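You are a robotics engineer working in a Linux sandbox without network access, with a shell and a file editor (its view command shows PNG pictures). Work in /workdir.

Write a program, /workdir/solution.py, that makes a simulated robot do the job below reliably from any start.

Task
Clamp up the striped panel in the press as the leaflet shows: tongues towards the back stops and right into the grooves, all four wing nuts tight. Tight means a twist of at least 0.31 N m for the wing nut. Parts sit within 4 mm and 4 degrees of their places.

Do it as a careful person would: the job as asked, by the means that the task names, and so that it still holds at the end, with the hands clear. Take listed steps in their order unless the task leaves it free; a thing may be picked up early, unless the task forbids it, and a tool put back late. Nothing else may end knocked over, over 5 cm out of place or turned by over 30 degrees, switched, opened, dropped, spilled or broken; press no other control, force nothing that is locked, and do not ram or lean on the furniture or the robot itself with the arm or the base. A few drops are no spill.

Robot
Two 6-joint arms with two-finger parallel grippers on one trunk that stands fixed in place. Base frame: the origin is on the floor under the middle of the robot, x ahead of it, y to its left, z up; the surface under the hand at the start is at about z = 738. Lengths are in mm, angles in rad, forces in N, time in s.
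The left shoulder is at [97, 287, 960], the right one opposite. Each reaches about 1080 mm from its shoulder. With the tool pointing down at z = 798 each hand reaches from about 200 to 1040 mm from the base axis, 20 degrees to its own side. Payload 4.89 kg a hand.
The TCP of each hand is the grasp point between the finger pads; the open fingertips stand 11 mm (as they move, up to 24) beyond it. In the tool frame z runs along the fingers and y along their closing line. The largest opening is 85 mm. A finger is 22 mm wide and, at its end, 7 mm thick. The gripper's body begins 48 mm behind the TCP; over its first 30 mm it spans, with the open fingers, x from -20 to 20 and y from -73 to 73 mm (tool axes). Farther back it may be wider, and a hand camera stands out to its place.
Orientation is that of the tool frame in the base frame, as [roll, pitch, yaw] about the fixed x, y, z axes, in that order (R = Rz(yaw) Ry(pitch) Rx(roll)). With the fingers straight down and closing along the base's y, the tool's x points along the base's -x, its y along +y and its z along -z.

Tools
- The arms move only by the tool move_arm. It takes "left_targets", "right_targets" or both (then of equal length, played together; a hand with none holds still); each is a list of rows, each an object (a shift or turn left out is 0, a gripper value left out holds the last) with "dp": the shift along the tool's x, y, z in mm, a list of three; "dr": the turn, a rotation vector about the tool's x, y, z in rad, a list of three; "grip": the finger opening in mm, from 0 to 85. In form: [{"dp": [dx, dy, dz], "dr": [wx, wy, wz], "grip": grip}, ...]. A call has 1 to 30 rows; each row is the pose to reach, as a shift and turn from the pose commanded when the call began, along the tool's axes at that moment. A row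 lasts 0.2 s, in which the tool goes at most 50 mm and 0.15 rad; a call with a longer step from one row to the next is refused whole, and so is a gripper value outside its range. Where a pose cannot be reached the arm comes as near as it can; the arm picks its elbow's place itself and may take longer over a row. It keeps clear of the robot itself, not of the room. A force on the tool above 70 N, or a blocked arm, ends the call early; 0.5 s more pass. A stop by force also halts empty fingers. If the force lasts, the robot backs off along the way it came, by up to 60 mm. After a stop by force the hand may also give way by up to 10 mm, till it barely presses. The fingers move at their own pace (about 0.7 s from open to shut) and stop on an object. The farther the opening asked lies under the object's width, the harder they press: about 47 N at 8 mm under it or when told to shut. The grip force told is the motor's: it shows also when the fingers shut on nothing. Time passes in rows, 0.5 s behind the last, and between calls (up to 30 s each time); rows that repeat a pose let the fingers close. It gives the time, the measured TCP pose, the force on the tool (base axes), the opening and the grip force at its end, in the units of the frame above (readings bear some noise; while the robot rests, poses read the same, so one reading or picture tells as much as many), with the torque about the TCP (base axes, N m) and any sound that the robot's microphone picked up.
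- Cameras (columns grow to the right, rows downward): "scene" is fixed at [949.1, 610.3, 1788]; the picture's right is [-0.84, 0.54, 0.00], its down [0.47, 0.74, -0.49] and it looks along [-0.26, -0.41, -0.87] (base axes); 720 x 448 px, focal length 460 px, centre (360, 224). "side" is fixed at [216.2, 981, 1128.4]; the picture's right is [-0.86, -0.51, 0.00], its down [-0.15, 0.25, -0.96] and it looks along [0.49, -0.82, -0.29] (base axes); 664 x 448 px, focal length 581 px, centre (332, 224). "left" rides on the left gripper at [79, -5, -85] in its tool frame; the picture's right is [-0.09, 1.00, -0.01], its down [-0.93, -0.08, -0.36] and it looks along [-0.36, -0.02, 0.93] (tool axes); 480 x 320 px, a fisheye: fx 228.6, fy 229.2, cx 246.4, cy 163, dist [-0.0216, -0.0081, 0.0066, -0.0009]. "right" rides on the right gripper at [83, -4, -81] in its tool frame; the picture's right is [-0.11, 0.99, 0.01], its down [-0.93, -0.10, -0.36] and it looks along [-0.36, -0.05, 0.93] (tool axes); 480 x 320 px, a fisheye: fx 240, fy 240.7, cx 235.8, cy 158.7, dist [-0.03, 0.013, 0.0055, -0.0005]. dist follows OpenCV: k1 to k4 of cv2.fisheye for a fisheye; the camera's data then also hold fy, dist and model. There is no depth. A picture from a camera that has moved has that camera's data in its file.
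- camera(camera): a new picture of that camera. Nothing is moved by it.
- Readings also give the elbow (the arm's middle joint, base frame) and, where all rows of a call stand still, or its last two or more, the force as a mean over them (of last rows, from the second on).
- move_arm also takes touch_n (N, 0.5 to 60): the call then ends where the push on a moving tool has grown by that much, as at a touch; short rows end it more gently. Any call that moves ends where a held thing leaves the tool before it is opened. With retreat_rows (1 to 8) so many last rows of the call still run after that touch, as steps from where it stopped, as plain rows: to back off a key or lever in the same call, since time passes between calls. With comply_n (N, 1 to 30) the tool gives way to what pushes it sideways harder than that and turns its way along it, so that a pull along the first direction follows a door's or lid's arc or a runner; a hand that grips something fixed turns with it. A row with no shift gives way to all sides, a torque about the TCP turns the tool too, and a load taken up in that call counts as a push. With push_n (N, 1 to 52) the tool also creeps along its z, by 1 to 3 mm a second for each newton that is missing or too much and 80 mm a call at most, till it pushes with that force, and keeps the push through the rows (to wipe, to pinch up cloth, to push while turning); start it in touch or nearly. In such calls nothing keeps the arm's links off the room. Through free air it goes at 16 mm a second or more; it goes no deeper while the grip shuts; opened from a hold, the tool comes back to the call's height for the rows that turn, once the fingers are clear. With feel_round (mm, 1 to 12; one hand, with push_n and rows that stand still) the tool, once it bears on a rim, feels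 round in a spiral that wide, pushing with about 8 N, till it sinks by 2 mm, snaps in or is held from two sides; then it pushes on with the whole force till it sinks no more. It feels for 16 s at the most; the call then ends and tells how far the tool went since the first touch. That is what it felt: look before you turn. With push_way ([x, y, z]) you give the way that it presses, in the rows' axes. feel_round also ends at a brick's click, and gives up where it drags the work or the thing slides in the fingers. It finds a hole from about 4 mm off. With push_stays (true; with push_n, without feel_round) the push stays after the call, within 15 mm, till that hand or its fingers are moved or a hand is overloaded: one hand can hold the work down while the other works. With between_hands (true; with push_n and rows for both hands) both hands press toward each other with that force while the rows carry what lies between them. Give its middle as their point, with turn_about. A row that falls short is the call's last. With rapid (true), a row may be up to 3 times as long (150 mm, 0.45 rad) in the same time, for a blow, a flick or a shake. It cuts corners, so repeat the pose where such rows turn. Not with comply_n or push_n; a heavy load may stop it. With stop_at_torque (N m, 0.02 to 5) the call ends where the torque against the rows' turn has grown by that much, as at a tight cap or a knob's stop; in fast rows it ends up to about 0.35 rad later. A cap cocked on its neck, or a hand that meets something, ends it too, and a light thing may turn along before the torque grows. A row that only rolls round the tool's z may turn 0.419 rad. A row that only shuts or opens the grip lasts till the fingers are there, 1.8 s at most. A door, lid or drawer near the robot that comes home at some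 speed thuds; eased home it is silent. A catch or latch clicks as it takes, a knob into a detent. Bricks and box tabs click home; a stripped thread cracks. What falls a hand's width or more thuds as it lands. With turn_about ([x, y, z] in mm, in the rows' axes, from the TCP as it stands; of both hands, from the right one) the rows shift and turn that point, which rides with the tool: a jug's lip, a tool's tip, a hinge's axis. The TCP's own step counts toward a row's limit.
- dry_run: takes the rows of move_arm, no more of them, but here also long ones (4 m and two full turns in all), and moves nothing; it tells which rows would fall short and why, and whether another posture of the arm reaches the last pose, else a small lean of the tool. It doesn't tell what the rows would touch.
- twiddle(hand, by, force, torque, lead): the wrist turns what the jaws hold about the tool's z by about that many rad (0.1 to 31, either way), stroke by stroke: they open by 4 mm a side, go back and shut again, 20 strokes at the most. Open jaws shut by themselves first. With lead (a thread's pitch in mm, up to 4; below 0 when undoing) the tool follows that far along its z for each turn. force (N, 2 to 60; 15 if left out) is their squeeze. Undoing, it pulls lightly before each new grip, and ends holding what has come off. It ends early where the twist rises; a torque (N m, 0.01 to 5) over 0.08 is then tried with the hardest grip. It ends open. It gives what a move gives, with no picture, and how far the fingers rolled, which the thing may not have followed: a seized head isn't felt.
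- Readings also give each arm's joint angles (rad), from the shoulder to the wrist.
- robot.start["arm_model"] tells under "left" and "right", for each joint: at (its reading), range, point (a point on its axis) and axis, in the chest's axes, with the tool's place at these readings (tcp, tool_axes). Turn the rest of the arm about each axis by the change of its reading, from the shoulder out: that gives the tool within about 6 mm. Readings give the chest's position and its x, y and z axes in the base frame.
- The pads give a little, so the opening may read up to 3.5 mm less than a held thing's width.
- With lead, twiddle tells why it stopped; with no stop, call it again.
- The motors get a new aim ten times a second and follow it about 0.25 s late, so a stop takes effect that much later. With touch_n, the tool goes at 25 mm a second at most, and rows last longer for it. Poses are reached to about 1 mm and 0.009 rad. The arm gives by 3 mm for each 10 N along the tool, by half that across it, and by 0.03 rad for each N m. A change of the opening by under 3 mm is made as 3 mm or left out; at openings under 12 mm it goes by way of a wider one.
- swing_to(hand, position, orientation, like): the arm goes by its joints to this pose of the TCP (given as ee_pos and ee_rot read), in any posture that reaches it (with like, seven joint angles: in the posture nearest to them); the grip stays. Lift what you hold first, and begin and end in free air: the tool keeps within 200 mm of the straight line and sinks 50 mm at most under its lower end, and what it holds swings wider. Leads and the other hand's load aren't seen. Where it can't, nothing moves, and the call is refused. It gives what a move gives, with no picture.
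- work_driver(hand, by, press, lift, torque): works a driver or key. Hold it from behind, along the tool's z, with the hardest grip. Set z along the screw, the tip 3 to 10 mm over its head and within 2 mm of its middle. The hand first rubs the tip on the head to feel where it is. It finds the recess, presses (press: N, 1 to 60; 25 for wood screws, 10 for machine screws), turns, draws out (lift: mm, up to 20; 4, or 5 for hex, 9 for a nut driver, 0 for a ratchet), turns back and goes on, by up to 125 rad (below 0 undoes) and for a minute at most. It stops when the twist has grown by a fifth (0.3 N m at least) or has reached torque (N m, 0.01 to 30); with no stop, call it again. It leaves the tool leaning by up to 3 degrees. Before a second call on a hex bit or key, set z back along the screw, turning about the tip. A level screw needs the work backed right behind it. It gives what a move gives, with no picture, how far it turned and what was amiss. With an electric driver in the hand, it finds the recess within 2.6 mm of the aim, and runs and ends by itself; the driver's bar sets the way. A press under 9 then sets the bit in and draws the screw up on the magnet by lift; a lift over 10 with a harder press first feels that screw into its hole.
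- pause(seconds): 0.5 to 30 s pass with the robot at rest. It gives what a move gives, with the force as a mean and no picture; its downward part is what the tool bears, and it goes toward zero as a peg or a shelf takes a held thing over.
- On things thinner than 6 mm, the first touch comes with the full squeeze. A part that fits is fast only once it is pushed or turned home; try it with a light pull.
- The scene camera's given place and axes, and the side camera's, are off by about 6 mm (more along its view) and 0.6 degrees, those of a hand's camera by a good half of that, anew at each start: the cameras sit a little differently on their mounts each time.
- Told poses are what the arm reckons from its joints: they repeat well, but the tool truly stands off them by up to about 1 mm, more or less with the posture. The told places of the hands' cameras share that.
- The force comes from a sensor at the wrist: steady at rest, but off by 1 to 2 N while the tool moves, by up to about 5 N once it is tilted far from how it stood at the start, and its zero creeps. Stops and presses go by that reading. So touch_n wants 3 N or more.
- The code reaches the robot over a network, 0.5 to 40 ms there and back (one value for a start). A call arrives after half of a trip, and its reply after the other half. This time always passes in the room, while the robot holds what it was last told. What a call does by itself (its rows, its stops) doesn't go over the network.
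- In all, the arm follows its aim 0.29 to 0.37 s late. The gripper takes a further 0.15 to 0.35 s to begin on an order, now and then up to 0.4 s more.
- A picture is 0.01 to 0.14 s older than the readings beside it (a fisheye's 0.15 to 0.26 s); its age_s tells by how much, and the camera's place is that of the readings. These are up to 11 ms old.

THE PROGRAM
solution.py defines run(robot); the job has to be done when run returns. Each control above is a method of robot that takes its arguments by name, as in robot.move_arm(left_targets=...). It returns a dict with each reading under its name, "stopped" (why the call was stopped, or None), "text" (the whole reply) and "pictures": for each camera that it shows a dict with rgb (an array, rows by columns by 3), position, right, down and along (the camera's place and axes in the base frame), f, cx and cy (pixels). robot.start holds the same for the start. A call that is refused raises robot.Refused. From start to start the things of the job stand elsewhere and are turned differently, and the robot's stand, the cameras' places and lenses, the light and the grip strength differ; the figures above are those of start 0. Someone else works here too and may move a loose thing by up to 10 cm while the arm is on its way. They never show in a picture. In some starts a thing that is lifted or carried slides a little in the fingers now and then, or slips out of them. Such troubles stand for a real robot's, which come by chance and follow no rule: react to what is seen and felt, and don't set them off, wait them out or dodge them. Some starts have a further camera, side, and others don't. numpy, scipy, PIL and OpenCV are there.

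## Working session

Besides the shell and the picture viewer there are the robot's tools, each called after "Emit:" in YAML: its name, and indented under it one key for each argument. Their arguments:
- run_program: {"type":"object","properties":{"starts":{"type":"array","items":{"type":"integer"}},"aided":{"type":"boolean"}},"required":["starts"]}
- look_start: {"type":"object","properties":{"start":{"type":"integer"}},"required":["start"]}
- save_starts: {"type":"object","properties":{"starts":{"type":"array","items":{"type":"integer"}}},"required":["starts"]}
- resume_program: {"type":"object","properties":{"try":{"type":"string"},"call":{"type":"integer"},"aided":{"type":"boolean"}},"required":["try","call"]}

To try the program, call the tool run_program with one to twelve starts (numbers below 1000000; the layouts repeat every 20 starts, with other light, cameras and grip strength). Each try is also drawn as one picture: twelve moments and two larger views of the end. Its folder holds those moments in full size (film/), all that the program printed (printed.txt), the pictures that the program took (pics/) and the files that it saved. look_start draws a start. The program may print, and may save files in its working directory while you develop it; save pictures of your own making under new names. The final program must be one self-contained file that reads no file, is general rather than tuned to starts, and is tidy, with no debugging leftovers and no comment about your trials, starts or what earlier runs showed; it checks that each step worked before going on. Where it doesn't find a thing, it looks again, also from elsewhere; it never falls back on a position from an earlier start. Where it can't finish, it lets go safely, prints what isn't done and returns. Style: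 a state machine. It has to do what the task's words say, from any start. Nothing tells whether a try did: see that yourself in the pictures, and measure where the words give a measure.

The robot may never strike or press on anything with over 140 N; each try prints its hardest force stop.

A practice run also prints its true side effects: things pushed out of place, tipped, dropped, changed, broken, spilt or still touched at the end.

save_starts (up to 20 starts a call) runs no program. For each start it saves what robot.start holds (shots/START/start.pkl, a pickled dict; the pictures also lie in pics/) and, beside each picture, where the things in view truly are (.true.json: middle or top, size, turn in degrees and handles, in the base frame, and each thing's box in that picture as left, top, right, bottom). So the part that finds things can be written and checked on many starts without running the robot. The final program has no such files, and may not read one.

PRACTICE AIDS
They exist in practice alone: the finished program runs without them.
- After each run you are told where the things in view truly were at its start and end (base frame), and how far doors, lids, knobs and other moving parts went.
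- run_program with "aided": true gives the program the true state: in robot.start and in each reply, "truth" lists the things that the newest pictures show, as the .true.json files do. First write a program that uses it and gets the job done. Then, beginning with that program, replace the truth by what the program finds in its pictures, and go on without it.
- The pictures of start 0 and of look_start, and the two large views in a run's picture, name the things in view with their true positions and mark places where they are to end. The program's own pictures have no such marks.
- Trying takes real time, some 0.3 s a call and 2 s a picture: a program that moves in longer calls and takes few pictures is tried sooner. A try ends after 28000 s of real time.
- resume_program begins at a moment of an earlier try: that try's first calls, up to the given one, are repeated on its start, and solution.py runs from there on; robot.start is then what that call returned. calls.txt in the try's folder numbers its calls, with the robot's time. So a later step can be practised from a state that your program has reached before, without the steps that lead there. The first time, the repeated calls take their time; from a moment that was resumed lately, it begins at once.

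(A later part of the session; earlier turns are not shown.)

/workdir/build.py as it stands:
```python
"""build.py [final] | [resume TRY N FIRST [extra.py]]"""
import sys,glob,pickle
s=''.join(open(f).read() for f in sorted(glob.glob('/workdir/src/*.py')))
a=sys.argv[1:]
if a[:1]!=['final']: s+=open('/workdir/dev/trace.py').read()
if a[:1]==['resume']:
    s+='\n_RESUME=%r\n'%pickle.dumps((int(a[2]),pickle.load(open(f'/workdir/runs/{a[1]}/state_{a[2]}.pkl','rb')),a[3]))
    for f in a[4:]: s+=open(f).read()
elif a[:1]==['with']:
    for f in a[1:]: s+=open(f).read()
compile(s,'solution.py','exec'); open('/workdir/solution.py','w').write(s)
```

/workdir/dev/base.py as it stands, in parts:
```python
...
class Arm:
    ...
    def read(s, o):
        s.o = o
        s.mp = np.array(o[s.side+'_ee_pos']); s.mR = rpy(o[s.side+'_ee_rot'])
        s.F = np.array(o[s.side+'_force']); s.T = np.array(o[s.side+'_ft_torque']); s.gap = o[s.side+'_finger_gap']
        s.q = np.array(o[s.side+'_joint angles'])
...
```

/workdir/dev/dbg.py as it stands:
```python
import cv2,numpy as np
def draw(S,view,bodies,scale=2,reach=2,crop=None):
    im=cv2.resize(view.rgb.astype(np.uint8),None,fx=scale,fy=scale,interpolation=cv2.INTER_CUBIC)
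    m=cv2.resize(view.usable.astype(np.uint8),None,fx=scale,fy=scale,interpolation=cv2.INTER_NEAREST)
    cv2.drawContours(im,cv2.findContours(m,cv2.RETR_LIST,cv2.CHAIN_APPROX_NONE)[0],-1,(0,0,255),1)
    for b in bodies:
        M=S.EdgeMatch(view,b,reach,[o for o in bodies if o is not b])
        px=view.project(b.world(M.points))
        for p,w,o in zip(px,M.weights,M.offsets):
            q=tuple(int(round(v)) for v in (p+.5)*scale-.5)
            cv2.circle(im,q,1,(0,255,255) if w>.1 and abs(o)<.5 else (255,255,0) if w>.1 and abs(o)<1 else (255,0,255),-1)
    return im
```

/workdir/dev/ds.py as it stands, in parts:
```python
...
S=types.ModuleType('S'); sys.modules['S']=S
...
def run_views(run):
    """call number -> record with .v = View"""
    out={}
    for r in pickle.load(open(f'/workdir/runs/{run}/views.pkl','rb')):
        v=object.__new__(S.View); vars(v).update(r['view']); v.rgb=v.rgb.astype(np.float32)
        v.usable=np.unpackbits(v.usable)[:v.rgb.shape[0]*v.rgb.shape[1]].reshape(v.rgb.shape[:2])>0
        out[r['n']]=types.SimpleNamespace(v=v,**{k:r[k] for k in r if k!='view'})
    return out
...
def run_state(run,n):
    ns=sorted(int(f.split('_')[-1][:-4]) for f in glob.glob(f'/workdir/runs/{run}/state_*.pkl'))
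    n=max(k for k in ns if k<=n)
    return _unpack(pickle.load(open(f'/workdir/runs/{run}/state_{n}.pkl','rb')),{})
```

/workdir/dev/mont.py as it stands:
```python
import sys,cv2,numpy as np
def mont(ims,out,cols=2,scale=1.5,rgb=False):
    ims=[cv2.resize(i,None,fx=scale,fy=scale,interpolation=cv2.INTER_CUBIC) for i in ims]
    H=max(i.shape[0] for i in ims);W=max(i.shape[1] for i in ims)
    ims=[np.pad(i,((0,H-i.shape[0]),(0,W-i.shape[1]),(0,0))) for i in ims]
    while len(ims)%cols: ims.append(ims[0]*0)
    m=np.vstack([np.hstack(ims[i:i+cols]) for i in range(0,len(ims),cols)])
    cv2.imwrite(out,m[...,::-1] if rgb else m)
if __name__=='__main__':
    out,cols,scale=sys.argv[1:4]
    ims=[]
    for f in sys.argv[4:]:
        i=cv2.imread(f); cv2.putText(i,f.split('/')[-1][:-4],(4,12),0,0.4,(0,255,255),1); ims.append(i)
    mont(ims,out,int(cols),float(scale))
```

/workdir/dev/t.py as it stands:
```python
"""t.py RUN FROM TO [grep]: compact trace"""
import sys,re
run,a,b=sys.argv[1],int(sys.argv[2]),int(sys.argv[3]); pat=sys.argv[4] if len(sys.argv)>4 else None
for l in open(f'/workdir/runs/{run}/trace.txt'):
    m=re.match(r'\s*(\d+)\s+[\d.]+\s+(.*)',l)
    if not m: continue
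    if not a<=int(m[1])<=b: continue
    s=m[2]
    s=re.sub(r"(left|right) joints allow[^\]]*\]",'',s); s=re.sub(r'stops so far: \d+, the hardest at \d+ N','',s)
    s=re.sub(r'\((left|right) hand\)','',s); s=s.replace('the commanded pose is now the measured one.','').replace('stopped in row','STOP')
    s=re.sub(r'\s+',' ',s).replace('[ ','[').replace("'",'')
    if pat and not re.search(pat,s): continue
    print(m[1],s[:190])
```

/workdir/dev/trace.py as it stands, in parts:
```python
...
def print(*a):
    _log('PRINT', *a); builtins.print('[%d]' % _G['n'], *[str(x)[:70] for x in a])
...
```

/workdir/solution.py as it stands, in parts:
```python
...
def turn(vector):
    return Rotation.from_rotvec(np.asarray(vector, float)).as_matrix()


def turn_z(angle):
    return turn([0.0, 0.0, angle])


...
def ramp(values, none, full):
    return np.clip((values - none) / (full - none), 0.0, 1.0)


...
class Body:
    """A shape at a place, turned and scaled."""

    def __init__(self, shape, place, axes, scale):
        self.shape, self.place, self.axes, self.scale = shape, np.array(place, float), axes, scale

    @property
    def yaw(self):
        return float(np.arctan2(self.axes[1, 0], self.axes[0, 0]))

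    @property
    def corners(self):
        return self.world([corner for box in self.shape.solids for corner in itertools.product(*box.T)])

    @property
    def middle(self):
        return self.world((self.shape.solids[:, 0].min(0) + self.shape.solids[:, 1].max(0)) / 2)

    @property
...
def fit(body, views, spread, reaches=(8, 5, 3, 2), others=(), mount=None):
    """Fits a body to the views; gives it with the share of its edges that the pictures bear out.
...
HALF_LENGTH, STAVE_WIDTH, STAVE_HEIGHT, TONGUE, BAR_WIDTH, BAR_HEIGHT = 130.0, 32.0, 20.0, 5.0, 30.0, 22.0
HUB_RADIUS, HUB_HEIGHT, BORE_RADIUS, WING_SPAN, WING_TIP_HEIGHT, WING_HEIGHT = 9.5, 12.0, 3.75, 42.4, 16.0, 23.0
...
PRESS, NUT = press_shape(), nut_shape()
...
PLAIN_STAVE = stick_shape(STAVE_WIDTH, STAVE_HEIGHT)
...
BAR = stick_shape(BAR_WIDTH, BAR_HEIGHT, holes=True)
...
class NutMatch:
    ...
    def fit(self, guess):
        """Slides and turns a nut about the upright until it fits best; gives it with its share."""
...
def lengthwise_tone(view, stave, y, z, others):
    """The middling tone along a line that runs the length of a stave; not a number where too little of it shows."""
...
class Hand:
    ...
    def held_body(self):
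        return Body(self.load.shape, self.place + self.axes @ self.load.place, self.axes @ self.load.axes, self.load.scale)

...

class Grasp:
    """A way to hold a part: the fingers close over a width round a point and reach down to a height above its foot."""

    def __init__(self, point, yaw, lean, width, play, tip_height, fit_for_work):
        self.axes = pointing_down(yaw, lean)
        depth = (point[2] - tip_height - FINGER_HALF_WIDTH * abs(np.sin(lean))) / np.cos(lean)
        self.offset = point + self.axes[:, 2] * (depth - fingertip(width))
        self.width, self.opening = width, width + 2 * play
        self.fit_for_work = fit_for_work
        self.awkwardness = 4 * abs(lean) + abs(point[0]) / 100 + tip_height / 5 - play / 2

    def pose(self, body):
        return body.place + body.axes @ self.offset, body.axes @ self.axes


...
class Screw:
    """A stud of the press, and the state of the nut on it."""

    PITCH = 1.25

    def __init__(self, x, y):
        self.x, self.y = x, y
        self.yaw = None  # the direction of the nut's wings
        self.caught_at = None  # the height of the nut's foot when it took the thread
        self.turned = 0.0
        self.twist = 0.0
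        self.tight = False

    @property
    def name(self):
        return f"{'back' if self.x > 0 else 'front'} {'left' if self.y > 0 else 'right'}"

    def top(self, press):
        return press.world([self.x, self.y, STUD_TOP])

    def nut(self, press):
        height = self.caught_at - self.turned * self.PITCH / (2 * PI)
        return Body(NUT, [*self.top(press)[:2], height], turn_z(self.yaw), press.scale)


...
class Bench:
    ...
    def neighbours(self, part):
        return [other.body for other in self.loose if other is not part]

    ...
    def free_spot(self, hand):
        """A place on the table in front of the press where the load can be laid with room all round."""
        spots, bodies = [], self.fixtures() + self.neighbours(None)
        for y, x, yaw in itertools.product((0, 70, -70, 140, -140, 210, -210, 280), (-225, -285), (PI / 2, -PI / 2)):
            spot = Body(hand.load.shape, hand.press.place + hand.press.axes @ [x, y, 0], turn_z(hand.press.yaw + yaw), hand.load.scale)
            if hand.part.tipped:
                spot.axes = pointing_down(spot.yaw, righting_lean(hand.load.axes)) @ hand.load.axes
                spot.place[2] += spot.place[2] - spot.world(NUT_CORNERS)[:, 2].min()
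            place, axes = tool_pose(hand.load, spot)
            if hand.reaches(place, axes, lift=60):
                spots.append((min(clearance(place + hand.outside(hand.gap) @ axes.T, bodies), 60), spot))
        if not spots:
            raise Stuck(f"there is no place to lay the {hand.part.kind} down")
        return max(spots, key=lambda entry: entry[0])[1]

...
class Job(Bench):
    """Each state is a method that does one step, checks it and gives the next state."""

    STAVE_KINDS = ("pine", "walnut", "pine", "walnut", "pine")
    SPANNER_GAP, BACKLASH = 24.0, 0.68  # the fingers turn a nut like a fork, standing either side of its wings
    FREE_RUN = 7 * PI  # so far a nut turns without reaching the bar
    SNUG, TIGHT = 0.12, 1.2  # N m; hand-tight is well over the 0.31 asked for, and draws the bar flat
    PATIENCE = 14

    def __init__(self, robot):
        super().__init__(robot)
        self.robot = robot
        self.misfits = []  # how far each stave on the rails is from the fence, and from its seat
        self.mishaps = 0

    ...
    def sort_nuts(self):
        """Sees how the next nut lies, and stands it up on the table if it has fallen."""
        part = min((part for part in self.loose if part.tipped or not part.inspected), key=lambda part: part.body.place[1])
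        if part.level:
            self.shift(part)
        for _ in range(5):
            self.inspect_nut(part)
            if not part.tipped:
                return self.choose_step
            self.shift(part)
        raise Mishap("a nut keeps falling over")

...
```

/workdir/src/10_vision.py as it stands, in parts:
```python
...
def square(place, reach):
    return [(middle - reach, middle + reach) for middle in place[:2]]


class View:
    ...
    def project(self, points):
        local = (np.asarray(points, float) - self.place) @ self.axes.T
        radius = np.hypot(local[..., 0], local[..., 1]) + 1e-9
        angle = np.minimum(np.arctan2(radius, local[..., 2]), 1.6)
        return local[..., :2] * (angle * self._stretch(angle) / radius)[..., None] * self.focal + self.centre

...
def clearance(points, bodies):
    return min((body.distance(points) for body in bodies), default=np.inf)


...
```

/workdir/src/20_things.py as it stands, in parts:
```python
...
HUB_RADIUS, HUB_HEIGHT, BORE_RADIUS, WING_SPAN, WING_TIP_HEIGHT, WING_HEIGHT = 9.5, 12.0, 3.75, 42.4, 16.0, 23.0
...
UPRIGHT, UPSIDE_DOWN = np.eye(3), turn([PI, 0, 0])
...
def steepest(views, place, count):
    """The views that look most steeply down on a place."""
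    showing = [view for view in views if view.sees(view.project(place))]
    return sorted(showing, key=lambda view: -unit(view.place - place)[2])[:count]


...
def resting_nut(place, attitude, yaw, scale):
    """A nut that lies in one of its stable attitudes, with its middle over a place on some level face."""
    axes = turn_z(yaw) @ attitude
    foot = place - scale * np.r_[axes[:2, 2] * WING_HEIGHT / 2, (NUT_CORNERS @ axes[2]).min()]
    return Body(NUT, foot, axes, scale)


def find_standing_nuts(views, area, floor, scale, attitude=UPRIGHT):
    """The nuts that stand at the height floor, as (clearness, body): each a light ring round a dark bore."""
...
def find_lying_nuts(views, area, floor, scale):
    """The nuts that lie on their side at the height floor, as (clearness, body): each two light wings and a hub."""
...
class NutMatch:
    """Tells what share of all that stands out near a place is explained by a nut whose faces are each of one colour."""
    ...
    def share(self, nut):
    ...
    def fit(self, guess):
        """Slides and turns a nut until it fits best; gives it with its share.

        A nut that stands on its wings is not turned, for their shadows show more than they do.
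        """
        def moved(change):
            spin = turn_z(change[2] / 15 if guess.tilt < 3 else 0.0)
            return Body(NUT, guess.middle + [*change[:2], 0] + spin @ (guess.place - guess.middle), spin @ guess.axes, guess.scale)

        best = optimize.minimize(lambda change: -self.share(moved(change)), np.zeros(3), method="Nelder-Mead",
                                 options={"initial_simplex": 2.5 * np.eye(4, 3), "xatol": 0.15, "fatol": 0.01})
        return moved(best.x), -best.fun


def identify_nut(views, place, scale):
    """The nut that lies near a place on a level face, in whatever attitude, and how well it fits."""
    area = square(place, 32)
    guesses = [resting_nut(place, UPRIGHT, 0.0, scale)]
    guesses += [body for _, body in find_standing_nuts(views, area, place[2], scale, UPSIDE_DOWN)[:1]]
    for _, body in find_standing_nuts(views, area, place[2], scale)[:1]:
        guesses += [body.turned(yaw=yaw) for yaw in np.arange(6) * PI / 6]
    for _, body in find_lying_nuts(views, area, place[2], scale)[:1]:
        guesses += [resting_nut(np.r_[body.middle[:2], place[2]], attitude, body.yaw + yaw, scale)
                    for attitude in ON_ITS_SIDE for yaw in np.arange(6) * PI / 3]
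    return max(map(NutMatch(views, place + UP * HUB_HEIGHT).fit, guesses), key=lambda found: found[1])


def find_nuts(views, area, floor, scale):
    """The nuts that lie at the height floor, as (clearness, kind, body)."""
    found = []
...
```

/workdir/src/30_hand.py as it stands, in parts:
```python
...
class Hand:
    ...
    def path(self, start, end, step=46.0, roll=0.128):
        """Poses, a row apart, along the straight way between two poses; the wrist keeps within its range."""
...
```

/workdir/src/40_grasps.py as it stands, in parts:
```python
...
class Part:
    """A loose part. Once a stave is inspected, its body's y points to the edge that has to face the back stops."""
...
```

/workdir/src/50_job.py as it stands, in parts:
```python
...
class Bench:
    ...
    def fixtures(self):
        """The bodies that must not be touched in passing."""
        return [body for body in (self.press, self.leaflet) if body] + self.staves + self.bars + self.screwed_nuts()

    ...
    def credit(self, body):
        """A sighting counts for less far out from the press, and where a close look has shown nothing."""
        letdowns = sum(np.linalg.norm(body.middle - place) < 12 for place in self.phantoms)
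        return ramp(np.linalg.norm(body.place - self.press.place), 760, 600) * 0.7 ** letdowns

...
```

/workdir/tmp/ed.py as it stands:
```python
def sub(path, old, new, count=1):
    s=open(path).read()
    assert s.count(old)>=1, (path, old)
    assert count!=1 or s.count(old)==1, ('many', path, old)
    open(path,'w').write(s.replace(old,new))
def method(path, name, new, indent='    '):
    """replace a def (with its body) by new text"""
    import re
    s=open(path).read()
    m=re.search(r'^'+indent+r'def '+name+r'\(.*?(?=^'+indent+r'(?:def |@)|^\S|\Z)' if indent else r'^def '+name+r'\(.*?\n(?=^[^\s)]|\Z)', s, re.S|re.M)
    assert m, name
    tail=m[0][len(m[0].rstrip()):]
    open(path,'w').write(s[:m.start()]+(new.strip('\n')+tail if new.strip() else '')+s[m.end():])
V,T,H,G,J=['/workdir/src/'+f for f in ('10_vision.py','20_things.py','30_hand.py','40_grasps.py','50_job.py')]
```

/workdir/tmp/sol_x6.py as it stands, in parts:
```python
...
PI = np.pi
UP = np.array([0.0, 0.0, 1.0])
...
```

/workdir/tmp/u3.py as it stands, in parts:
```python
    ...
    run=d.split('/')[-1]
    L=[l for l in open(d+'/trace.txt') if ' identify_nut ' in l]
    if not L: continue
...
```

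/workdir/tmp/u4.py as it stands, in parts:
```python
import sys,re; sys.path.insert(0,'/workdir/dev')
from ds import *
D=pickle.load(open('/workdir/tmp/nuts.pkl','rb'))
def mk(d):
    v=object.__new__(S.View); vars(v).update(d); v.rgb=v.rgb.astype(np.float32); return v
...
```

```bash
cd /workdir/tmp; cat > e.py <<'E'
from ed import *
method(T,'identify_nut','''
def identify_nut(views, place, scale):
    """The nut that lies near a place on a level face, in whatever attitude, and how well it fits."""
    area, floor = square(place, 32), place[2]
    rings = [found for attitude in (UPRIGHT, UPSIDE_DOWN) for found in find_standing_nuts(views, area, floor, scale, attitude)[:1]]
    clearness, standing = max(rings, key=lambda found: found[0], default=(0.0, None))
    if clearness > 0.8:
        return standing, NutMatch(views, standing.middle).share(standing)
    guesses = [body for _, body in rings]
    if (lying := find_lying_nuts(views, area, floor, scale)) or not rings:
        middle = next((body.middle for clearness, body in lying if clearness > 0.5), place)
        guesses += [resting_nut(np.r_[middle[:2], floor], attitude, yaw, scale)
                    for attitude in ON_ITS_SIDE for yaw in np.arange(8) * PI / 4]
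    return max(map(NutMatch(views, place + UP * HUB_HEIGHT).fit, guesses), key=lambda found: found[1])
''','')
sub(T,"A nut that stands on its wings is not turned, for their shadows show more than they do.","A standing nut is not turned, for its wings' shadows show more than they do.")
sub(T,"if guess.tilt < 3 else 0.0","if 0.5 < guess.tilt < 3 else 0.0")
E
python3 e.py; cat > u6.py <<'E'
from u4 import *
for o in D:
    V=[mk(x) for x in o['views']]; t0=time.time()
    b,sh=S.identify_nut(V,o['place'],o['scale'])
    if b.tilt>.1 or 'tilt 0' not in o['old'] or sh<.34: print(o['run'],o['n'],o['old'],'->',np.degrees([b.yaw,b.tilt]).round(),round(sh,2),round(time.time()-t0,1),b.middle-o['place'])
E
python3 u6.py; cat s3.py | head -30
```

```text
031_start83 507 137.6 tilt 90 share 0.72 -> [138.  90.] 0.72 1.2 [1.96 1.25 9.99]
031_start84 312 95.1 tilt 180 share 0.14 -> [ 6. 90.] 0.13 0.9 [1.89 0.04 9.04]
031_start85 418 156.8 tilt 180 share 0.37 -> [36.  0.] 0.42 0.0 [-32.    31.75  11.77]
031_start85 440 174.3 tilt 123 share 0.54 -> [174. 123.] 0.54 1.0 [1.08 9.7  8.74]
034_start101 556 109.3 tilt 180 share 0.59 -> [ 75. 180.] 0.58 0.0 [ 0.5  -0.75 11.39]
034_start101 599 107.1 tilt 180 share 0.61 -> [ 78. 180.] 0.59 0.0 [ 1.75 -0.75 11.39]
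034_start101 678 -144.0 tilt 180 share 0.55 -> [ 36. 180.] 0.61 0.0 [ 0.5   0.5  11.39]
034_start101 723 -126.8 tilt 90 share 0.73 -> [-126.   90.] 0.73 1.0 [-0.99 -2.83  9.15]
034_start107 319 23.3 tilt 90 share 0.34 -> [24.  0.] 0.38 0.0 [ 1.75 -2.   11.79]
034_start107 404 -91.0 tilt 123 share 0.34 -> [48.  0.] 0.35 0.0 [ 1.75 -0.75 11.79]
019_start70 117 52.0 tilt 123 TRUE -> [-127.  123.] 0.72 1.1 [-1.5   0.84  8.6 ]
019_start70 143 -135.0 tilt 180 TRUE -> [ 45. 180.] 0.45 0.0 [-3.25  1.75 12.07]
019_start71 126 29.0 tilt 90 TRUE -> [-154.   90.] 0.78 1.1 [-0.78  1.35  8.81]
019_start72 136 -14.0 tilt 90 TRUE -> [74. 90.] 0.47 1.1 [ 0.45 -3.19  9.72]
019_start73 117 105.0 tilt 123 TRUE -> [-74. 123.] 0.66 1.0 [-0.33  1.95  8.5 ]
019_start73 125 -87.0 tilt 90 TRUE -> [-88.  90.] 0.75 1.1 [-0.12  2.2   9.57]
019_start73 133 19.0 tilt 123 TRUE -> [ 25. 123.] 0.49 1.0 [-1.31  2.18  8.5 ]
019_start73 141 -66.0 tilt 90 TRUE -> [115.  90.] 0.72 1.1 [-3.44  2.11  9.57]
import sys; sys.path.insert(0,'/workdir/dev')
from ds import *
R=pickle.load(open('tmp/sticks.pkl','rb'))
rows=pickle.load(open('tmp/staves.pkl','rb')); out={}; cur=None
for s,k,n,pl,yaw,sp,e in rows:
    if s!=cur: P,press,V=setup(s); cur=s
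    b=S.Body(S.PLAIN_STAVE,pl,S.turn_z(yaw),press.scale); vs=sorted([V(k[:-1]+i) for i in '012'],key=lambda v:b.local(v.place)[1])
    others=[press]+[S.Body(S.BAR,p,S.turn_z(y),press.scale) for kk,p,y in R[s] if np.linalg.norm(p-pl)>15]
    cnt=[]
    def tone(v,y,z):
        g=b.world(S.grid(np.arange(-120,121,4),[y],[z]).reshape(-1,3)); px=v.project(g); ok=v.sees(px)
        for o in others: ok&=~o.shape.blocks(o.local(g),o.local(v.place))
        cnt.append(ok.sum())
        return np.median(v.tones(px)[ok],0) if ok.sum() else np.full(3,np.nan)
    for sd,v in ((-1,vs[0]),(1,vs[2])):
        typ={'G':'gp','M':'gt','T':'pt','W':'gt'}[n][sd>0]
        top,strip,beyond=tone(vs[1],sd*10,20),tone(vs[1],sd*19,13),tone(vs[1],sd*25,13)
        f=lambda t:np.exp(t[0])*(np.exp(t[1])-np.exp(-t[2]))
        w=np.array([tone(v,sd*16,z)@[1,.3,-.1] for z in np.arange(18,1,-1.)]); dip=(np.minimum(w[:-12],w[12:])-w[6:-6]).max()
        out.setdefault(('W' if n=='W' else 'P')+typ,[]).append((f(strip)/f(top),dip,min(cnt[-3:])))
        if n!='W' and (typ=='g' and dip<.15 or typ=='p' and dip>.05): print(s,k,typ,n,b.local(v.place).round(),w)
for k,r in out.items():
    r=np.array(r); print(k,len(r),np.nanmin(r,0),np.nanmedian(r,0),np.nanmax(r,0))
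```

```bash
cd /workdir
grep -n "grooved" src/*.py dev/trace.py | cut -c1-150; cd tmp; cat > u7.py <<'E'
import sys,re; sys.path.insert(0,'/workdir/dev')
from ds import *
for d in sorted(glob.glob('/workdir/runs/03[014]_start*')):
    run=d.split('/')[-1]
    n=next(int(l.split()[0]) for l in open(d+'/trace.txt') if ' survey ' in l)
    c=[int(l.split()[0]) for l in open(d+'/trace.txt') if ' calibrate ' in l][-1]
    R=run_views(run); job=run_state(run,n)
    V=[R[k].v for k in sorted(R) if c<k<=n][:8]; t0=time.time()
    F=sorted(((s*job.credit(b),b) for s,_,b in S.find_nuts(V,S.WORK_AREA,job.table,job.press.scale) if S.clearance(b.middle,job.fixtures()+[p.body for p in job.loose if p.kind!='nut'])>7),key=lambda e:-e[0])
    known=[p.body for p in job.loose if p.kind=='nut']
    print(run,'%.0fs'%(time.time()-t0),' '.join('%s%.2f/%d'%('' if min(np.linalg.norm(b.middle-k.middle) for k in known)<15 else 'x',s,np.degrees(b.tilt)) for s,b in F[:7]))
E
python3 u7.py; cd ..; grep -m1 " 533 .*out of reach" runs/034_start106/trace.txt | cut -c1-400; grep -n "^533\| 533" runs/034_start106/calls.txt | head -3 | cut -c1-900
```

```text
src/40_grasps.py:12:        self.grooved = False
src/50_job.py:204:        part.grooved = groove[-back] > 0.17
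src/50_job.py:208:            part.inspected = part.grooved or groove[-back] < 0.08
src/50_job.py:210:            part.inspected = part.grooved and groove[back] < groove[-back] / 2
src/50_job.py:445:        if sum(not part.tongued for part in pines) != (row == 0) or sum(not part.grooved for part in pines) != 1:
src/50_job.py:449:        return [min(pines, key=lambda part: (part.tongued, not part.grooved))]
dev/trace.py:66:_wrap(Bench, 'inspect_stave', lambda s, r, p: (p.kind, p.tongued, p.inspected, p.grooved, _b(p.body)))
030_start80 10s 0.60/0 0.55/0 0.44/0 0.44/0 0.34/0 0.22/0 x0.00/89
030_start81 12s 0.55/0 0.50/0 0.47/123 0.46/0 0.43/0 0.37/0 0.32/0
030_start82 12s 0.68/0 0.52/0 0.51/0 0.51/0 0.41/0 0.36/0 0.34/0
030_start90 7s 0.60/0 0.56/0 0.50/0 0.46/0 0.29/0 0.20/0 x0.15/0
030_start93 12s 0.47/0 0.42/0 0.41/0 0.36/0 0.33/0 x0.28/89 0.26/0
030_start95 13s 0.46/0 0.42/89 0.34/123 0.32/0 0.32/89 0.28/0 0.27/0
030_start97 12s 0.65/0 0.54/0 0.51/0 0.50/0 0.38/0 0.27/0 0.23/0
030_start99 11s 0.73/0 0.64/0 0.63/0 0.43/0 0.29/0 0.22/0 x0.20/123
031_start82 12s 0.67/0 0.56/0 0.52/0 0.51/0 0.43/0 0.43/0 x0.20/89
031_start83 11s 0.57/0 0.57/0 0.55/0 0.55/0 0.39/0 0.34/0 0.29/0
031_start84 14s 0.75/0 0.53/0 0.44/123 0.43/0 0.39/0 0.34/0 x0.30/123
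031_start85 10s 0.44/0 0.43/0 0.42/0 0.41/0 0.23/0 0.22/0 x0.02/0
031_start86 15s 0.45/0 0.43/0 0.42/0 0.40/0 0.36/0 x0.35/89 0.30/0
031_start87 12s 0.53/0 0.42/0 0.39/0 0.38/0 0.38/0 0.25/0
031_start88 13s 0.62/0 0.50/0 0.47/0 0.42/0 0.34/0 0.28/0 0.26/0
031_start89 9s 0.53/0 0.53/0 0.46/0 0.42/0 0.24/0 0.23/0 x0.16/123
034_start100 12s 0.59/0 0.53/0 0.49/0 0.46/0 0.29/0 0.25/0 0.25/0
034_start101 9s 0.58/0 0.49/0 0.41/0 0.37/0 0.31/0 x0.24/89 0.23/0
034_start102 11s 0.58/0 0.41/0 0.40/0 0.36/0 0.36/0 0.31/0 x0.29/89
034_start103 9s 0.66/0 0.59/0 0.54/0 0.50/0 0.38/0 0.33/0 0.25/0
034_start104 15s 0.77/0 0.52/0 0.51/0 0.50/0 0.47/0 0.38/0 0.29/0
034_start105 12s 0.44/0 0.42/0 0.40/0 0.39/0 0.32/0 0.27/0 x0.16/89
034_start106 8s 0.49/0 0.46/0 0.41/0 0.34/0 0.33/0 0.33/0 0.29/0
034_start107 11s 0.42/0 x0.38/89 0.37/0 0.36/0 0.34/0 0.26/0 x0.22/180
034_start108 6s 0.49/0 0.47/0 0.45/0 0.43/0 x0.04/89
034_start109 6s 0.59/0 0.57/0 0.51/0 0.39/0 0.39/0 0.28/0 0.25/0
 533  963.6    . r 10  [ 189.46 -421.42   89.78] F [ 1. -1.  2.] Tz 0.1 gap 30.4 right hand out of reach, approached as far as the arm can: row 6 (row 6: joint 3 at its end (1 is at the shoul
294:294 533.4 s move_arm
295:295 533.4 s camera
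533:533 963.6 s move_arm
```

```bash
cd /workdir/tmp; rm -f a1.png; cat > u7.py <<'E'
import sys,re; sys.path.insert(0,'/workdir/dev')
from ds import *
ims=[]
for run,k in (('030_start93',0),('031_start84',0),('031_start86',0),('034_start102',0),('034_start107',0),('030_start95',0),('034_start101',-1),('034_start101',2),('031_start83',-1)):
    d='/workdir/runs/'+run
    n=[int(l.split()[0]) for l in open(d+'/trace.txt') if ' survey ' in l][k]
    R=run_views(run); job=run_state(run,n)
    ks=[k for k in sorted(R) if k<=n]
    c=[int(l.split()[0]) for l in open(d+'/trace.txt') if (' calibrate ' in l or ' check_panel ' in l) and int(l.split()[0])<n][-1]
    V=[R[k].v for k in ks if k>c][:8]
    for nm,f in (('st',S.find_standing_nuts),('ly',S.find_lying_nuts)):
        for cl,g in f(V,S.WORK_AREA,job.table,job.press.scale):
            if S.clearance(g.middle,job.fixtures()+[p.body for p in job.loose if p.kind!='nut'])<7: continue
            b,sh=S.identify_nut(V,np.r_[g.middle[:2],job.table],job.press.scale)
            true=min(np.linalg.norm(b.middle-p.body.middle) for p in job.loose if p.kind=='nut')<15
            sc=np.sqrt(cl)*sh*job.credit(b)
            if (b.tilt>.1 or not true) and sc>.2:
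                print(run,n,nm,true,'cl %.2f sh %.2f sc %.2f tilt %d'%(cl,sh,sc,np.degrees(b.tilt)),b.middle.round())
                v=S.steepest(V,b.middle,1)[0]
                ims.append(cv2.resize(cv2.getRectSubPix(v.rgb.astype(np.uint8),(70,70),tuple(map(float,v.project(b.middle)))),(140,140),interpolation=cv2.INTER_CUBIC)[...,::-1])
mont(ims,'/workdir/tmp/a1.png',7,1)
E
python3 u7.py; grep " 533 .*out of reach" ../runs/034_start106/trace.txt | head -1 | wc -c
```

```text
030_start93 47 ly False cl 0.40 sh 0.44 sc 0.28 tilt 89 [893. -48. 742.]
031_start84 47 st True cl 0.60 sh 0.57 sc 0.44 tilt 123 [ 656. -222.  751.]
031_start84 47 ly False cl 0.50 sh 0.42 sc 0.30 tilt 123 [1045. -230.  751.]
031_start86 69 ly False cl 1.73 sh 0.26 sc 0.35 tilt 89 [ 255. -127.  748.]
031_start86 69 ly False cl 0.45 sh 0.41 sc 0.27 tilt 89 [897. -81. 748.]
031_start86 69 ly True cl 0.24 sh 0.43 sc 0.21 tilt 89 [1054. -428.  748.]
031_start86 69 ly False cl 0.23 sh 0.48 sc 0.23 tilt 123 [671. 109. 747.]
034_start102 47 ly False cl 0.42 sh 0.35 sc 0.23 tilt 123 [869. 137. 751.]
034_start102 47 ly False cl 0.41 sh 0.46 sc 0.29 tilt 89 [ 275. -163.  752.]
034_start107 69 ly False cl 0.54 sh 0.52 sc 0.38 tilt 89 [264. 140. 754.]
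034_start107 69 ly False cl 0.51 sh 0.31 sc 0.22 tilt 180 [244.  66. 756.]
030_start95 69 st True cl 0.59 sh 0.55 sc 0.42 tilt 89 [ 859. -344.  748.]
030_start95 69 st True cl 0.36 sh 0.52 sc 0.32 tilt 89 [ 699. -368.  748.]
030_start95 69 ly True cl 0.44 sh 0.51 sc 0.34 tilt 123 [ 698. -369.  747.]
034_start101 710 ly True cl 0.98 sh 0.63 sc 0.62 tilt 89 [ 454. -158.  754.]
034_start101 710 ly False cl 0.21 sh 0.47 sc 0.22 tilt 89 [ 303. -146.  754.]
034_start101 543 st True cl 0.76 sh 0.58 sc 0.51 tilt 180 [ 864. -276.  756.]
192
```

```bash
cd /workdir; python3 dev/t.py 034_start106 280 532 'identify' ; cd tmp; cat > e.py <<'E'
from ed import *
method(J,'credit','''
    def credit(self, body):
        """A sighting counts for less far out from the press, at the robot's foot, and where a close look has shown nothing."""
        letdowns = sum(np.linalg.norm(body.middle - place) < 12 for place in self.phantoms)
        distance = np.linalg.norm(body.place - self.press.place)
        return ramp(distance, 760, 600) * ramp(body.place[0], 240, 360) * 0.7 ** letdowns
''')
E
python3 e.py; cd ..; awk 'length>125 {print FILENAME":"FNR": "$0}' src/*.py; python3 build.py final; python3 -m pyflakes solution.py 2>&1 | head
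```

```text
298 identify_nut [-227.06 -463.09 -0.86] 124.1 tilt 0 share 0.58
306 identify_nut [215.09 -426.28 -0.86] -135.3 tilt 0 share 0.44
312 identify_nut [-59.6 -350.35 -0.86] -151.2 tilt 0 share 0.46
318 identify_nut [134.05 -303.27 -0.86] 9.8 tilt 0 share 0.44
src/20_things.py:67: ON_ITS_SIDE = [turn([tilt, 0, 0]) @ turn_z(roll) for tilt, roll in ((2.147, 0), (PI / 2, 0), (PI / 2, 0.34), (PI / 2, -0.34))]
src/20_things.py:145:             body = Body(BAR if kind == "bar" else PLAIN_STAVE, [*plan.points[row, col, :2], floor], turn_z(yaws[index]), scale)
src/20_things.py:162:     top, crest = (HUB_HEIGHT, [(14, 1, 23), (17, 1, 23)]) if attitude is UPRIGHT else (WING_HEIGHT, [(14, 1, 6), (18, 1, 11.5)])
src/20_things.py:238:             return Body(NUT, guess.middle + [*change[:2], 0] + spin @ (guess.place - guess.middle), spin @ guess.axes, guess.scale)
src/20_things.py:248:     rings = [found for attitude in (UPRIGHT, UPSIDE_DOWN) for found in find_standing_nuts(views, area, floor, scale, attitude)[:1]]
src/20_things.py:306:     lightness = np.array([lengthwise_tone(view, stave, side * STAVE_WIDTH / 2, z, others)[0] for z in np.arange(5, 16.1, 0.5)])
src/40_grasps.py:43:     holds = [(np.clip(hand.sight - 12, 78 * scale, 98), 0.0)] + [(from_end, lean) for from_end in range(16, 245, 19) for lean in (0.0, 0.3)]
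src/50_job.py:132:         """A sighting counts for less far out from the press, at the robot's foot, and where a close look has shown nothing."""
src/50_job.py:277:         press, _ = fit(hand.press, [view], [1, 1, 0.5, 0, 0, 0.003, 0], (4, 2, 2), [hand.held_body(), *self.staves, *self.bars])
src/50_job.py:296:             spot = Body(hand.load.shape, hand.press.place + hand.press.axes @ [x, y, 0], turn_z(hand.press.yaw + yaw), hand.load.scale)
src/50_job.py:420:         part = min((part for part in self.loose if part.kind != "nut" and not part.inspected), key=lambda part: part.body.place[1])
src/50_job.py:545:         for x, y, yaw in ((0, 0, 0), (0, 0, 0), (0, 0.8, 0), (0, -0.8, 0), (0, 0, 0.008), (0, 0, -0.008), (1, 0, 0), (-1, 0, 0)):
src/50_job.py:644:         screw = next(screw for screw in self.screws if screw.caught_at and screw.turned < self.FREE_RUN - 1 and not screw.twist)
python3.13: No module named pyflakes
```

```bash
cd /workdir/tmp; cat > e.py <<'E'
from ed import *
sub(T,'''ON_ITS_SIDE = [turn([tilt, 0, 0]) @ turn_z(roll) for tilt, roll in ((2.147''','''ON_ITS_SIDE = [turn([tilt, 0, 0]) @ turn_z(roll)
               for tilt, roll in ((2.147''')
sub(T,'''            body = Body(BAR if kind == "bar" else PLAIN_STAVE, [*plan.points[row, col, :2], floor], turn_z(yaws[index]), scale)
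''','''            place = np.r_[plan.points[row, col, :2], floor]
            body = Body(BAR if kind == "bar" else PLAIN_STAVE, place, turn_z(yaws[index]), scale)
''')
sub(T,'''    top, crest = (HUB_HEIGHT, [(14, 1, 23), (17, 1, 23)]) if attitude is UPRIGHT else (WING_HEIGHT, [(14, 1, 6), (18, 1, 11.5)])
''','''    if attitude is UPRIGHT:
        top, crest = HUB_HEIGHT, [(14, 1, WING_HEIGHT), (17, 1, WING_HEIGHT)]
    else:
        top, crest = WING_HEIGHT, [(14, 1, 6), (18, 1, 11.5)]
''')
sub(T,'''            return Body(NUT, guess.middle + [*change[:2], 0] + spin @ (guess.place - guess.middle), spin @ guess.axes, guess.scale)
''','''            place = guess.middle + [*change[:2], 0] + spin @ (guess.place - guess.middle)
            return Body(NUT, place, spin @ guess.axes, guess.scale)
''')
sub(T,'''    rings = [found for attitude in (UPRIGHT, UPSIDE_DOWN) for found in find''','''    rings = [found for attitude in (UPRIGHT, UPSIDE_DOWN)
             for found in find''')
sub(T,'''    lightness = np.array([lengthwise_tone(view, stave, side * STAVE_WIDTH / 2, z, others)[0] for z in np.arange(5, 16.1, 0.5)])
''','''    heights = np.arange(5, 16.1, 0.5)
    lightness = np.array([lengthwise_tone(view, stave, side * STAVE_WIDTH / 2, z, others)[0] for z in heights])
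''')
sub(G,'''    holds = [(np.clip(hand.sight - 12, 78 * scale, 98), 0.0)] + [(from_end, lean) for from_end in range(16, 245, 19) for lean in (0.0, 0.3)]
''','''    holds = [(np.clip(hand.sight - 12, 78 * scale, 98), 0.0), *itertools.product(range(16, 245, 19), (0.0, 0.3))]
''')
sub(J,"A sighting counts for less far out from the press, at the robot's foot, and where a close look has shown nothing.","A sighting counts for less far from the press, at the robot's foot, and where a close look showed nothing.")
sub(J,'''        press, _ = fit(hand.press, [view], [1, 1, 0.5, 0, 0, 0.003, 0], (4, 2, 2), [hand.held_body(), *self.staves, *self.bars])
''','''        in_front = [hand.held_body(), *self.staves, *self.bars]
        press, _ = fit(hand.press, [view], [1, 1, 0.5, 0, 0, 0.003, 0], (4, 2, 2), in_front)
''')
sub(J,'''        spots, bodies = [], self.fixtures() + self.neighbours(None)
''','''        spots, press, bodies = [], hand.press, self.fixtures() + self.neighbours(None)
''')
sub(J,"hand.press.place + hand.press.axes @ [x, y, 0], turn_z(hand.press.yaw + yaw)","press.place + press.axes @ [x, y, 0], turn_z(press.yaw + yaw)")
sub(J,'''        part = min((part for part in self.loose if part.kind != "nut" and not part.inspected), key=lambda part: part.body.place[1])
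''','''        part = rightmost(part for part in self.loose if part.kind != "nut" and not part.inspected)
''')
sub(J,'''        part = min((part for part in self.loose if part.tipped or not part.inspected), key=lambda part: part.body.place[1])
''','''        part = rightmost(part for part in self.loose if part.tipped or not part.inspected)
''')
sub(G,'''class Grasp:''','''def rightmost(parts):
    return min(parts, key=lambda part: part.body.place[1])


class Grasp:''')
sub(J,'''        for x, y, yaw in ((0, 0, 0), (0, 0, 0), (0, 0.8, 0), (0, -0.8, 0), (0, 0, 0.008), (0, 0, -0.008), (1, 0, 0), (-1, 0, 0)):
''','''        for x, y, yaw in self.BAR_SEARCH:
''')
sub(J,'''    SPANNER_GAP, BACKLASH''','''    BAR_SEARCH = ((0, 0, 0), (0, 0, 0), (0, 0.8, 0), (0, -0.8, 0), (0, 0, 0.008), (0, 0, -0.008), (1, 0, 0), (-1, 0, 0))
    SPANNER_GAP, BACKLASH''')
sub(J,'''    FREE_RUN = 7 * PI  # so far a nut turns without reaching the bar
''','')
sub(G,'''    PITCH = 1.25
''','''    PITCH = 1.25
    FREE_RUN = 7 * PI  # so far a nut turns without reaching the bar
''')
sub(G,'''    def top(self, press):''','''    @property
    def barely_started(self):
        return bool(self.caught_at) and self.turned < self.FREE_RUN - 1 and not self.twist

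    def top(self, press):''')
sub(J,"screw.caught_at and screw.turned < self.FREE_RUN - 1 and not screw.twist","screw.barely_started",2)
sub(J,"self.FREE_RUN","screw.FREE_RUN",3)
E
python3 e.py; cd ..; python3 build.py final; python3 - <<'E'
import ast,re
s=open('/workdir/solution.py').read(); t=ast.parse(s)
names={n.name for n in ast.walk(t) if isinstance(n,(ast.FunctionDef,ast.ClassDef))}|{n.id for n in ast.walk(t) if isinstance(n,ast.Name) and isinstance(n.ctx,ast.Store)}|{n.attr for n in ast.walk(t) if isinstance(n,ast.Attribute) and isinstance(n.ctx,ast.Store)}
print([n for n in names if len(re.findall(r'\b'+n+r'\b',s))<2])
E
python3 build.py
```

```text
[]
```

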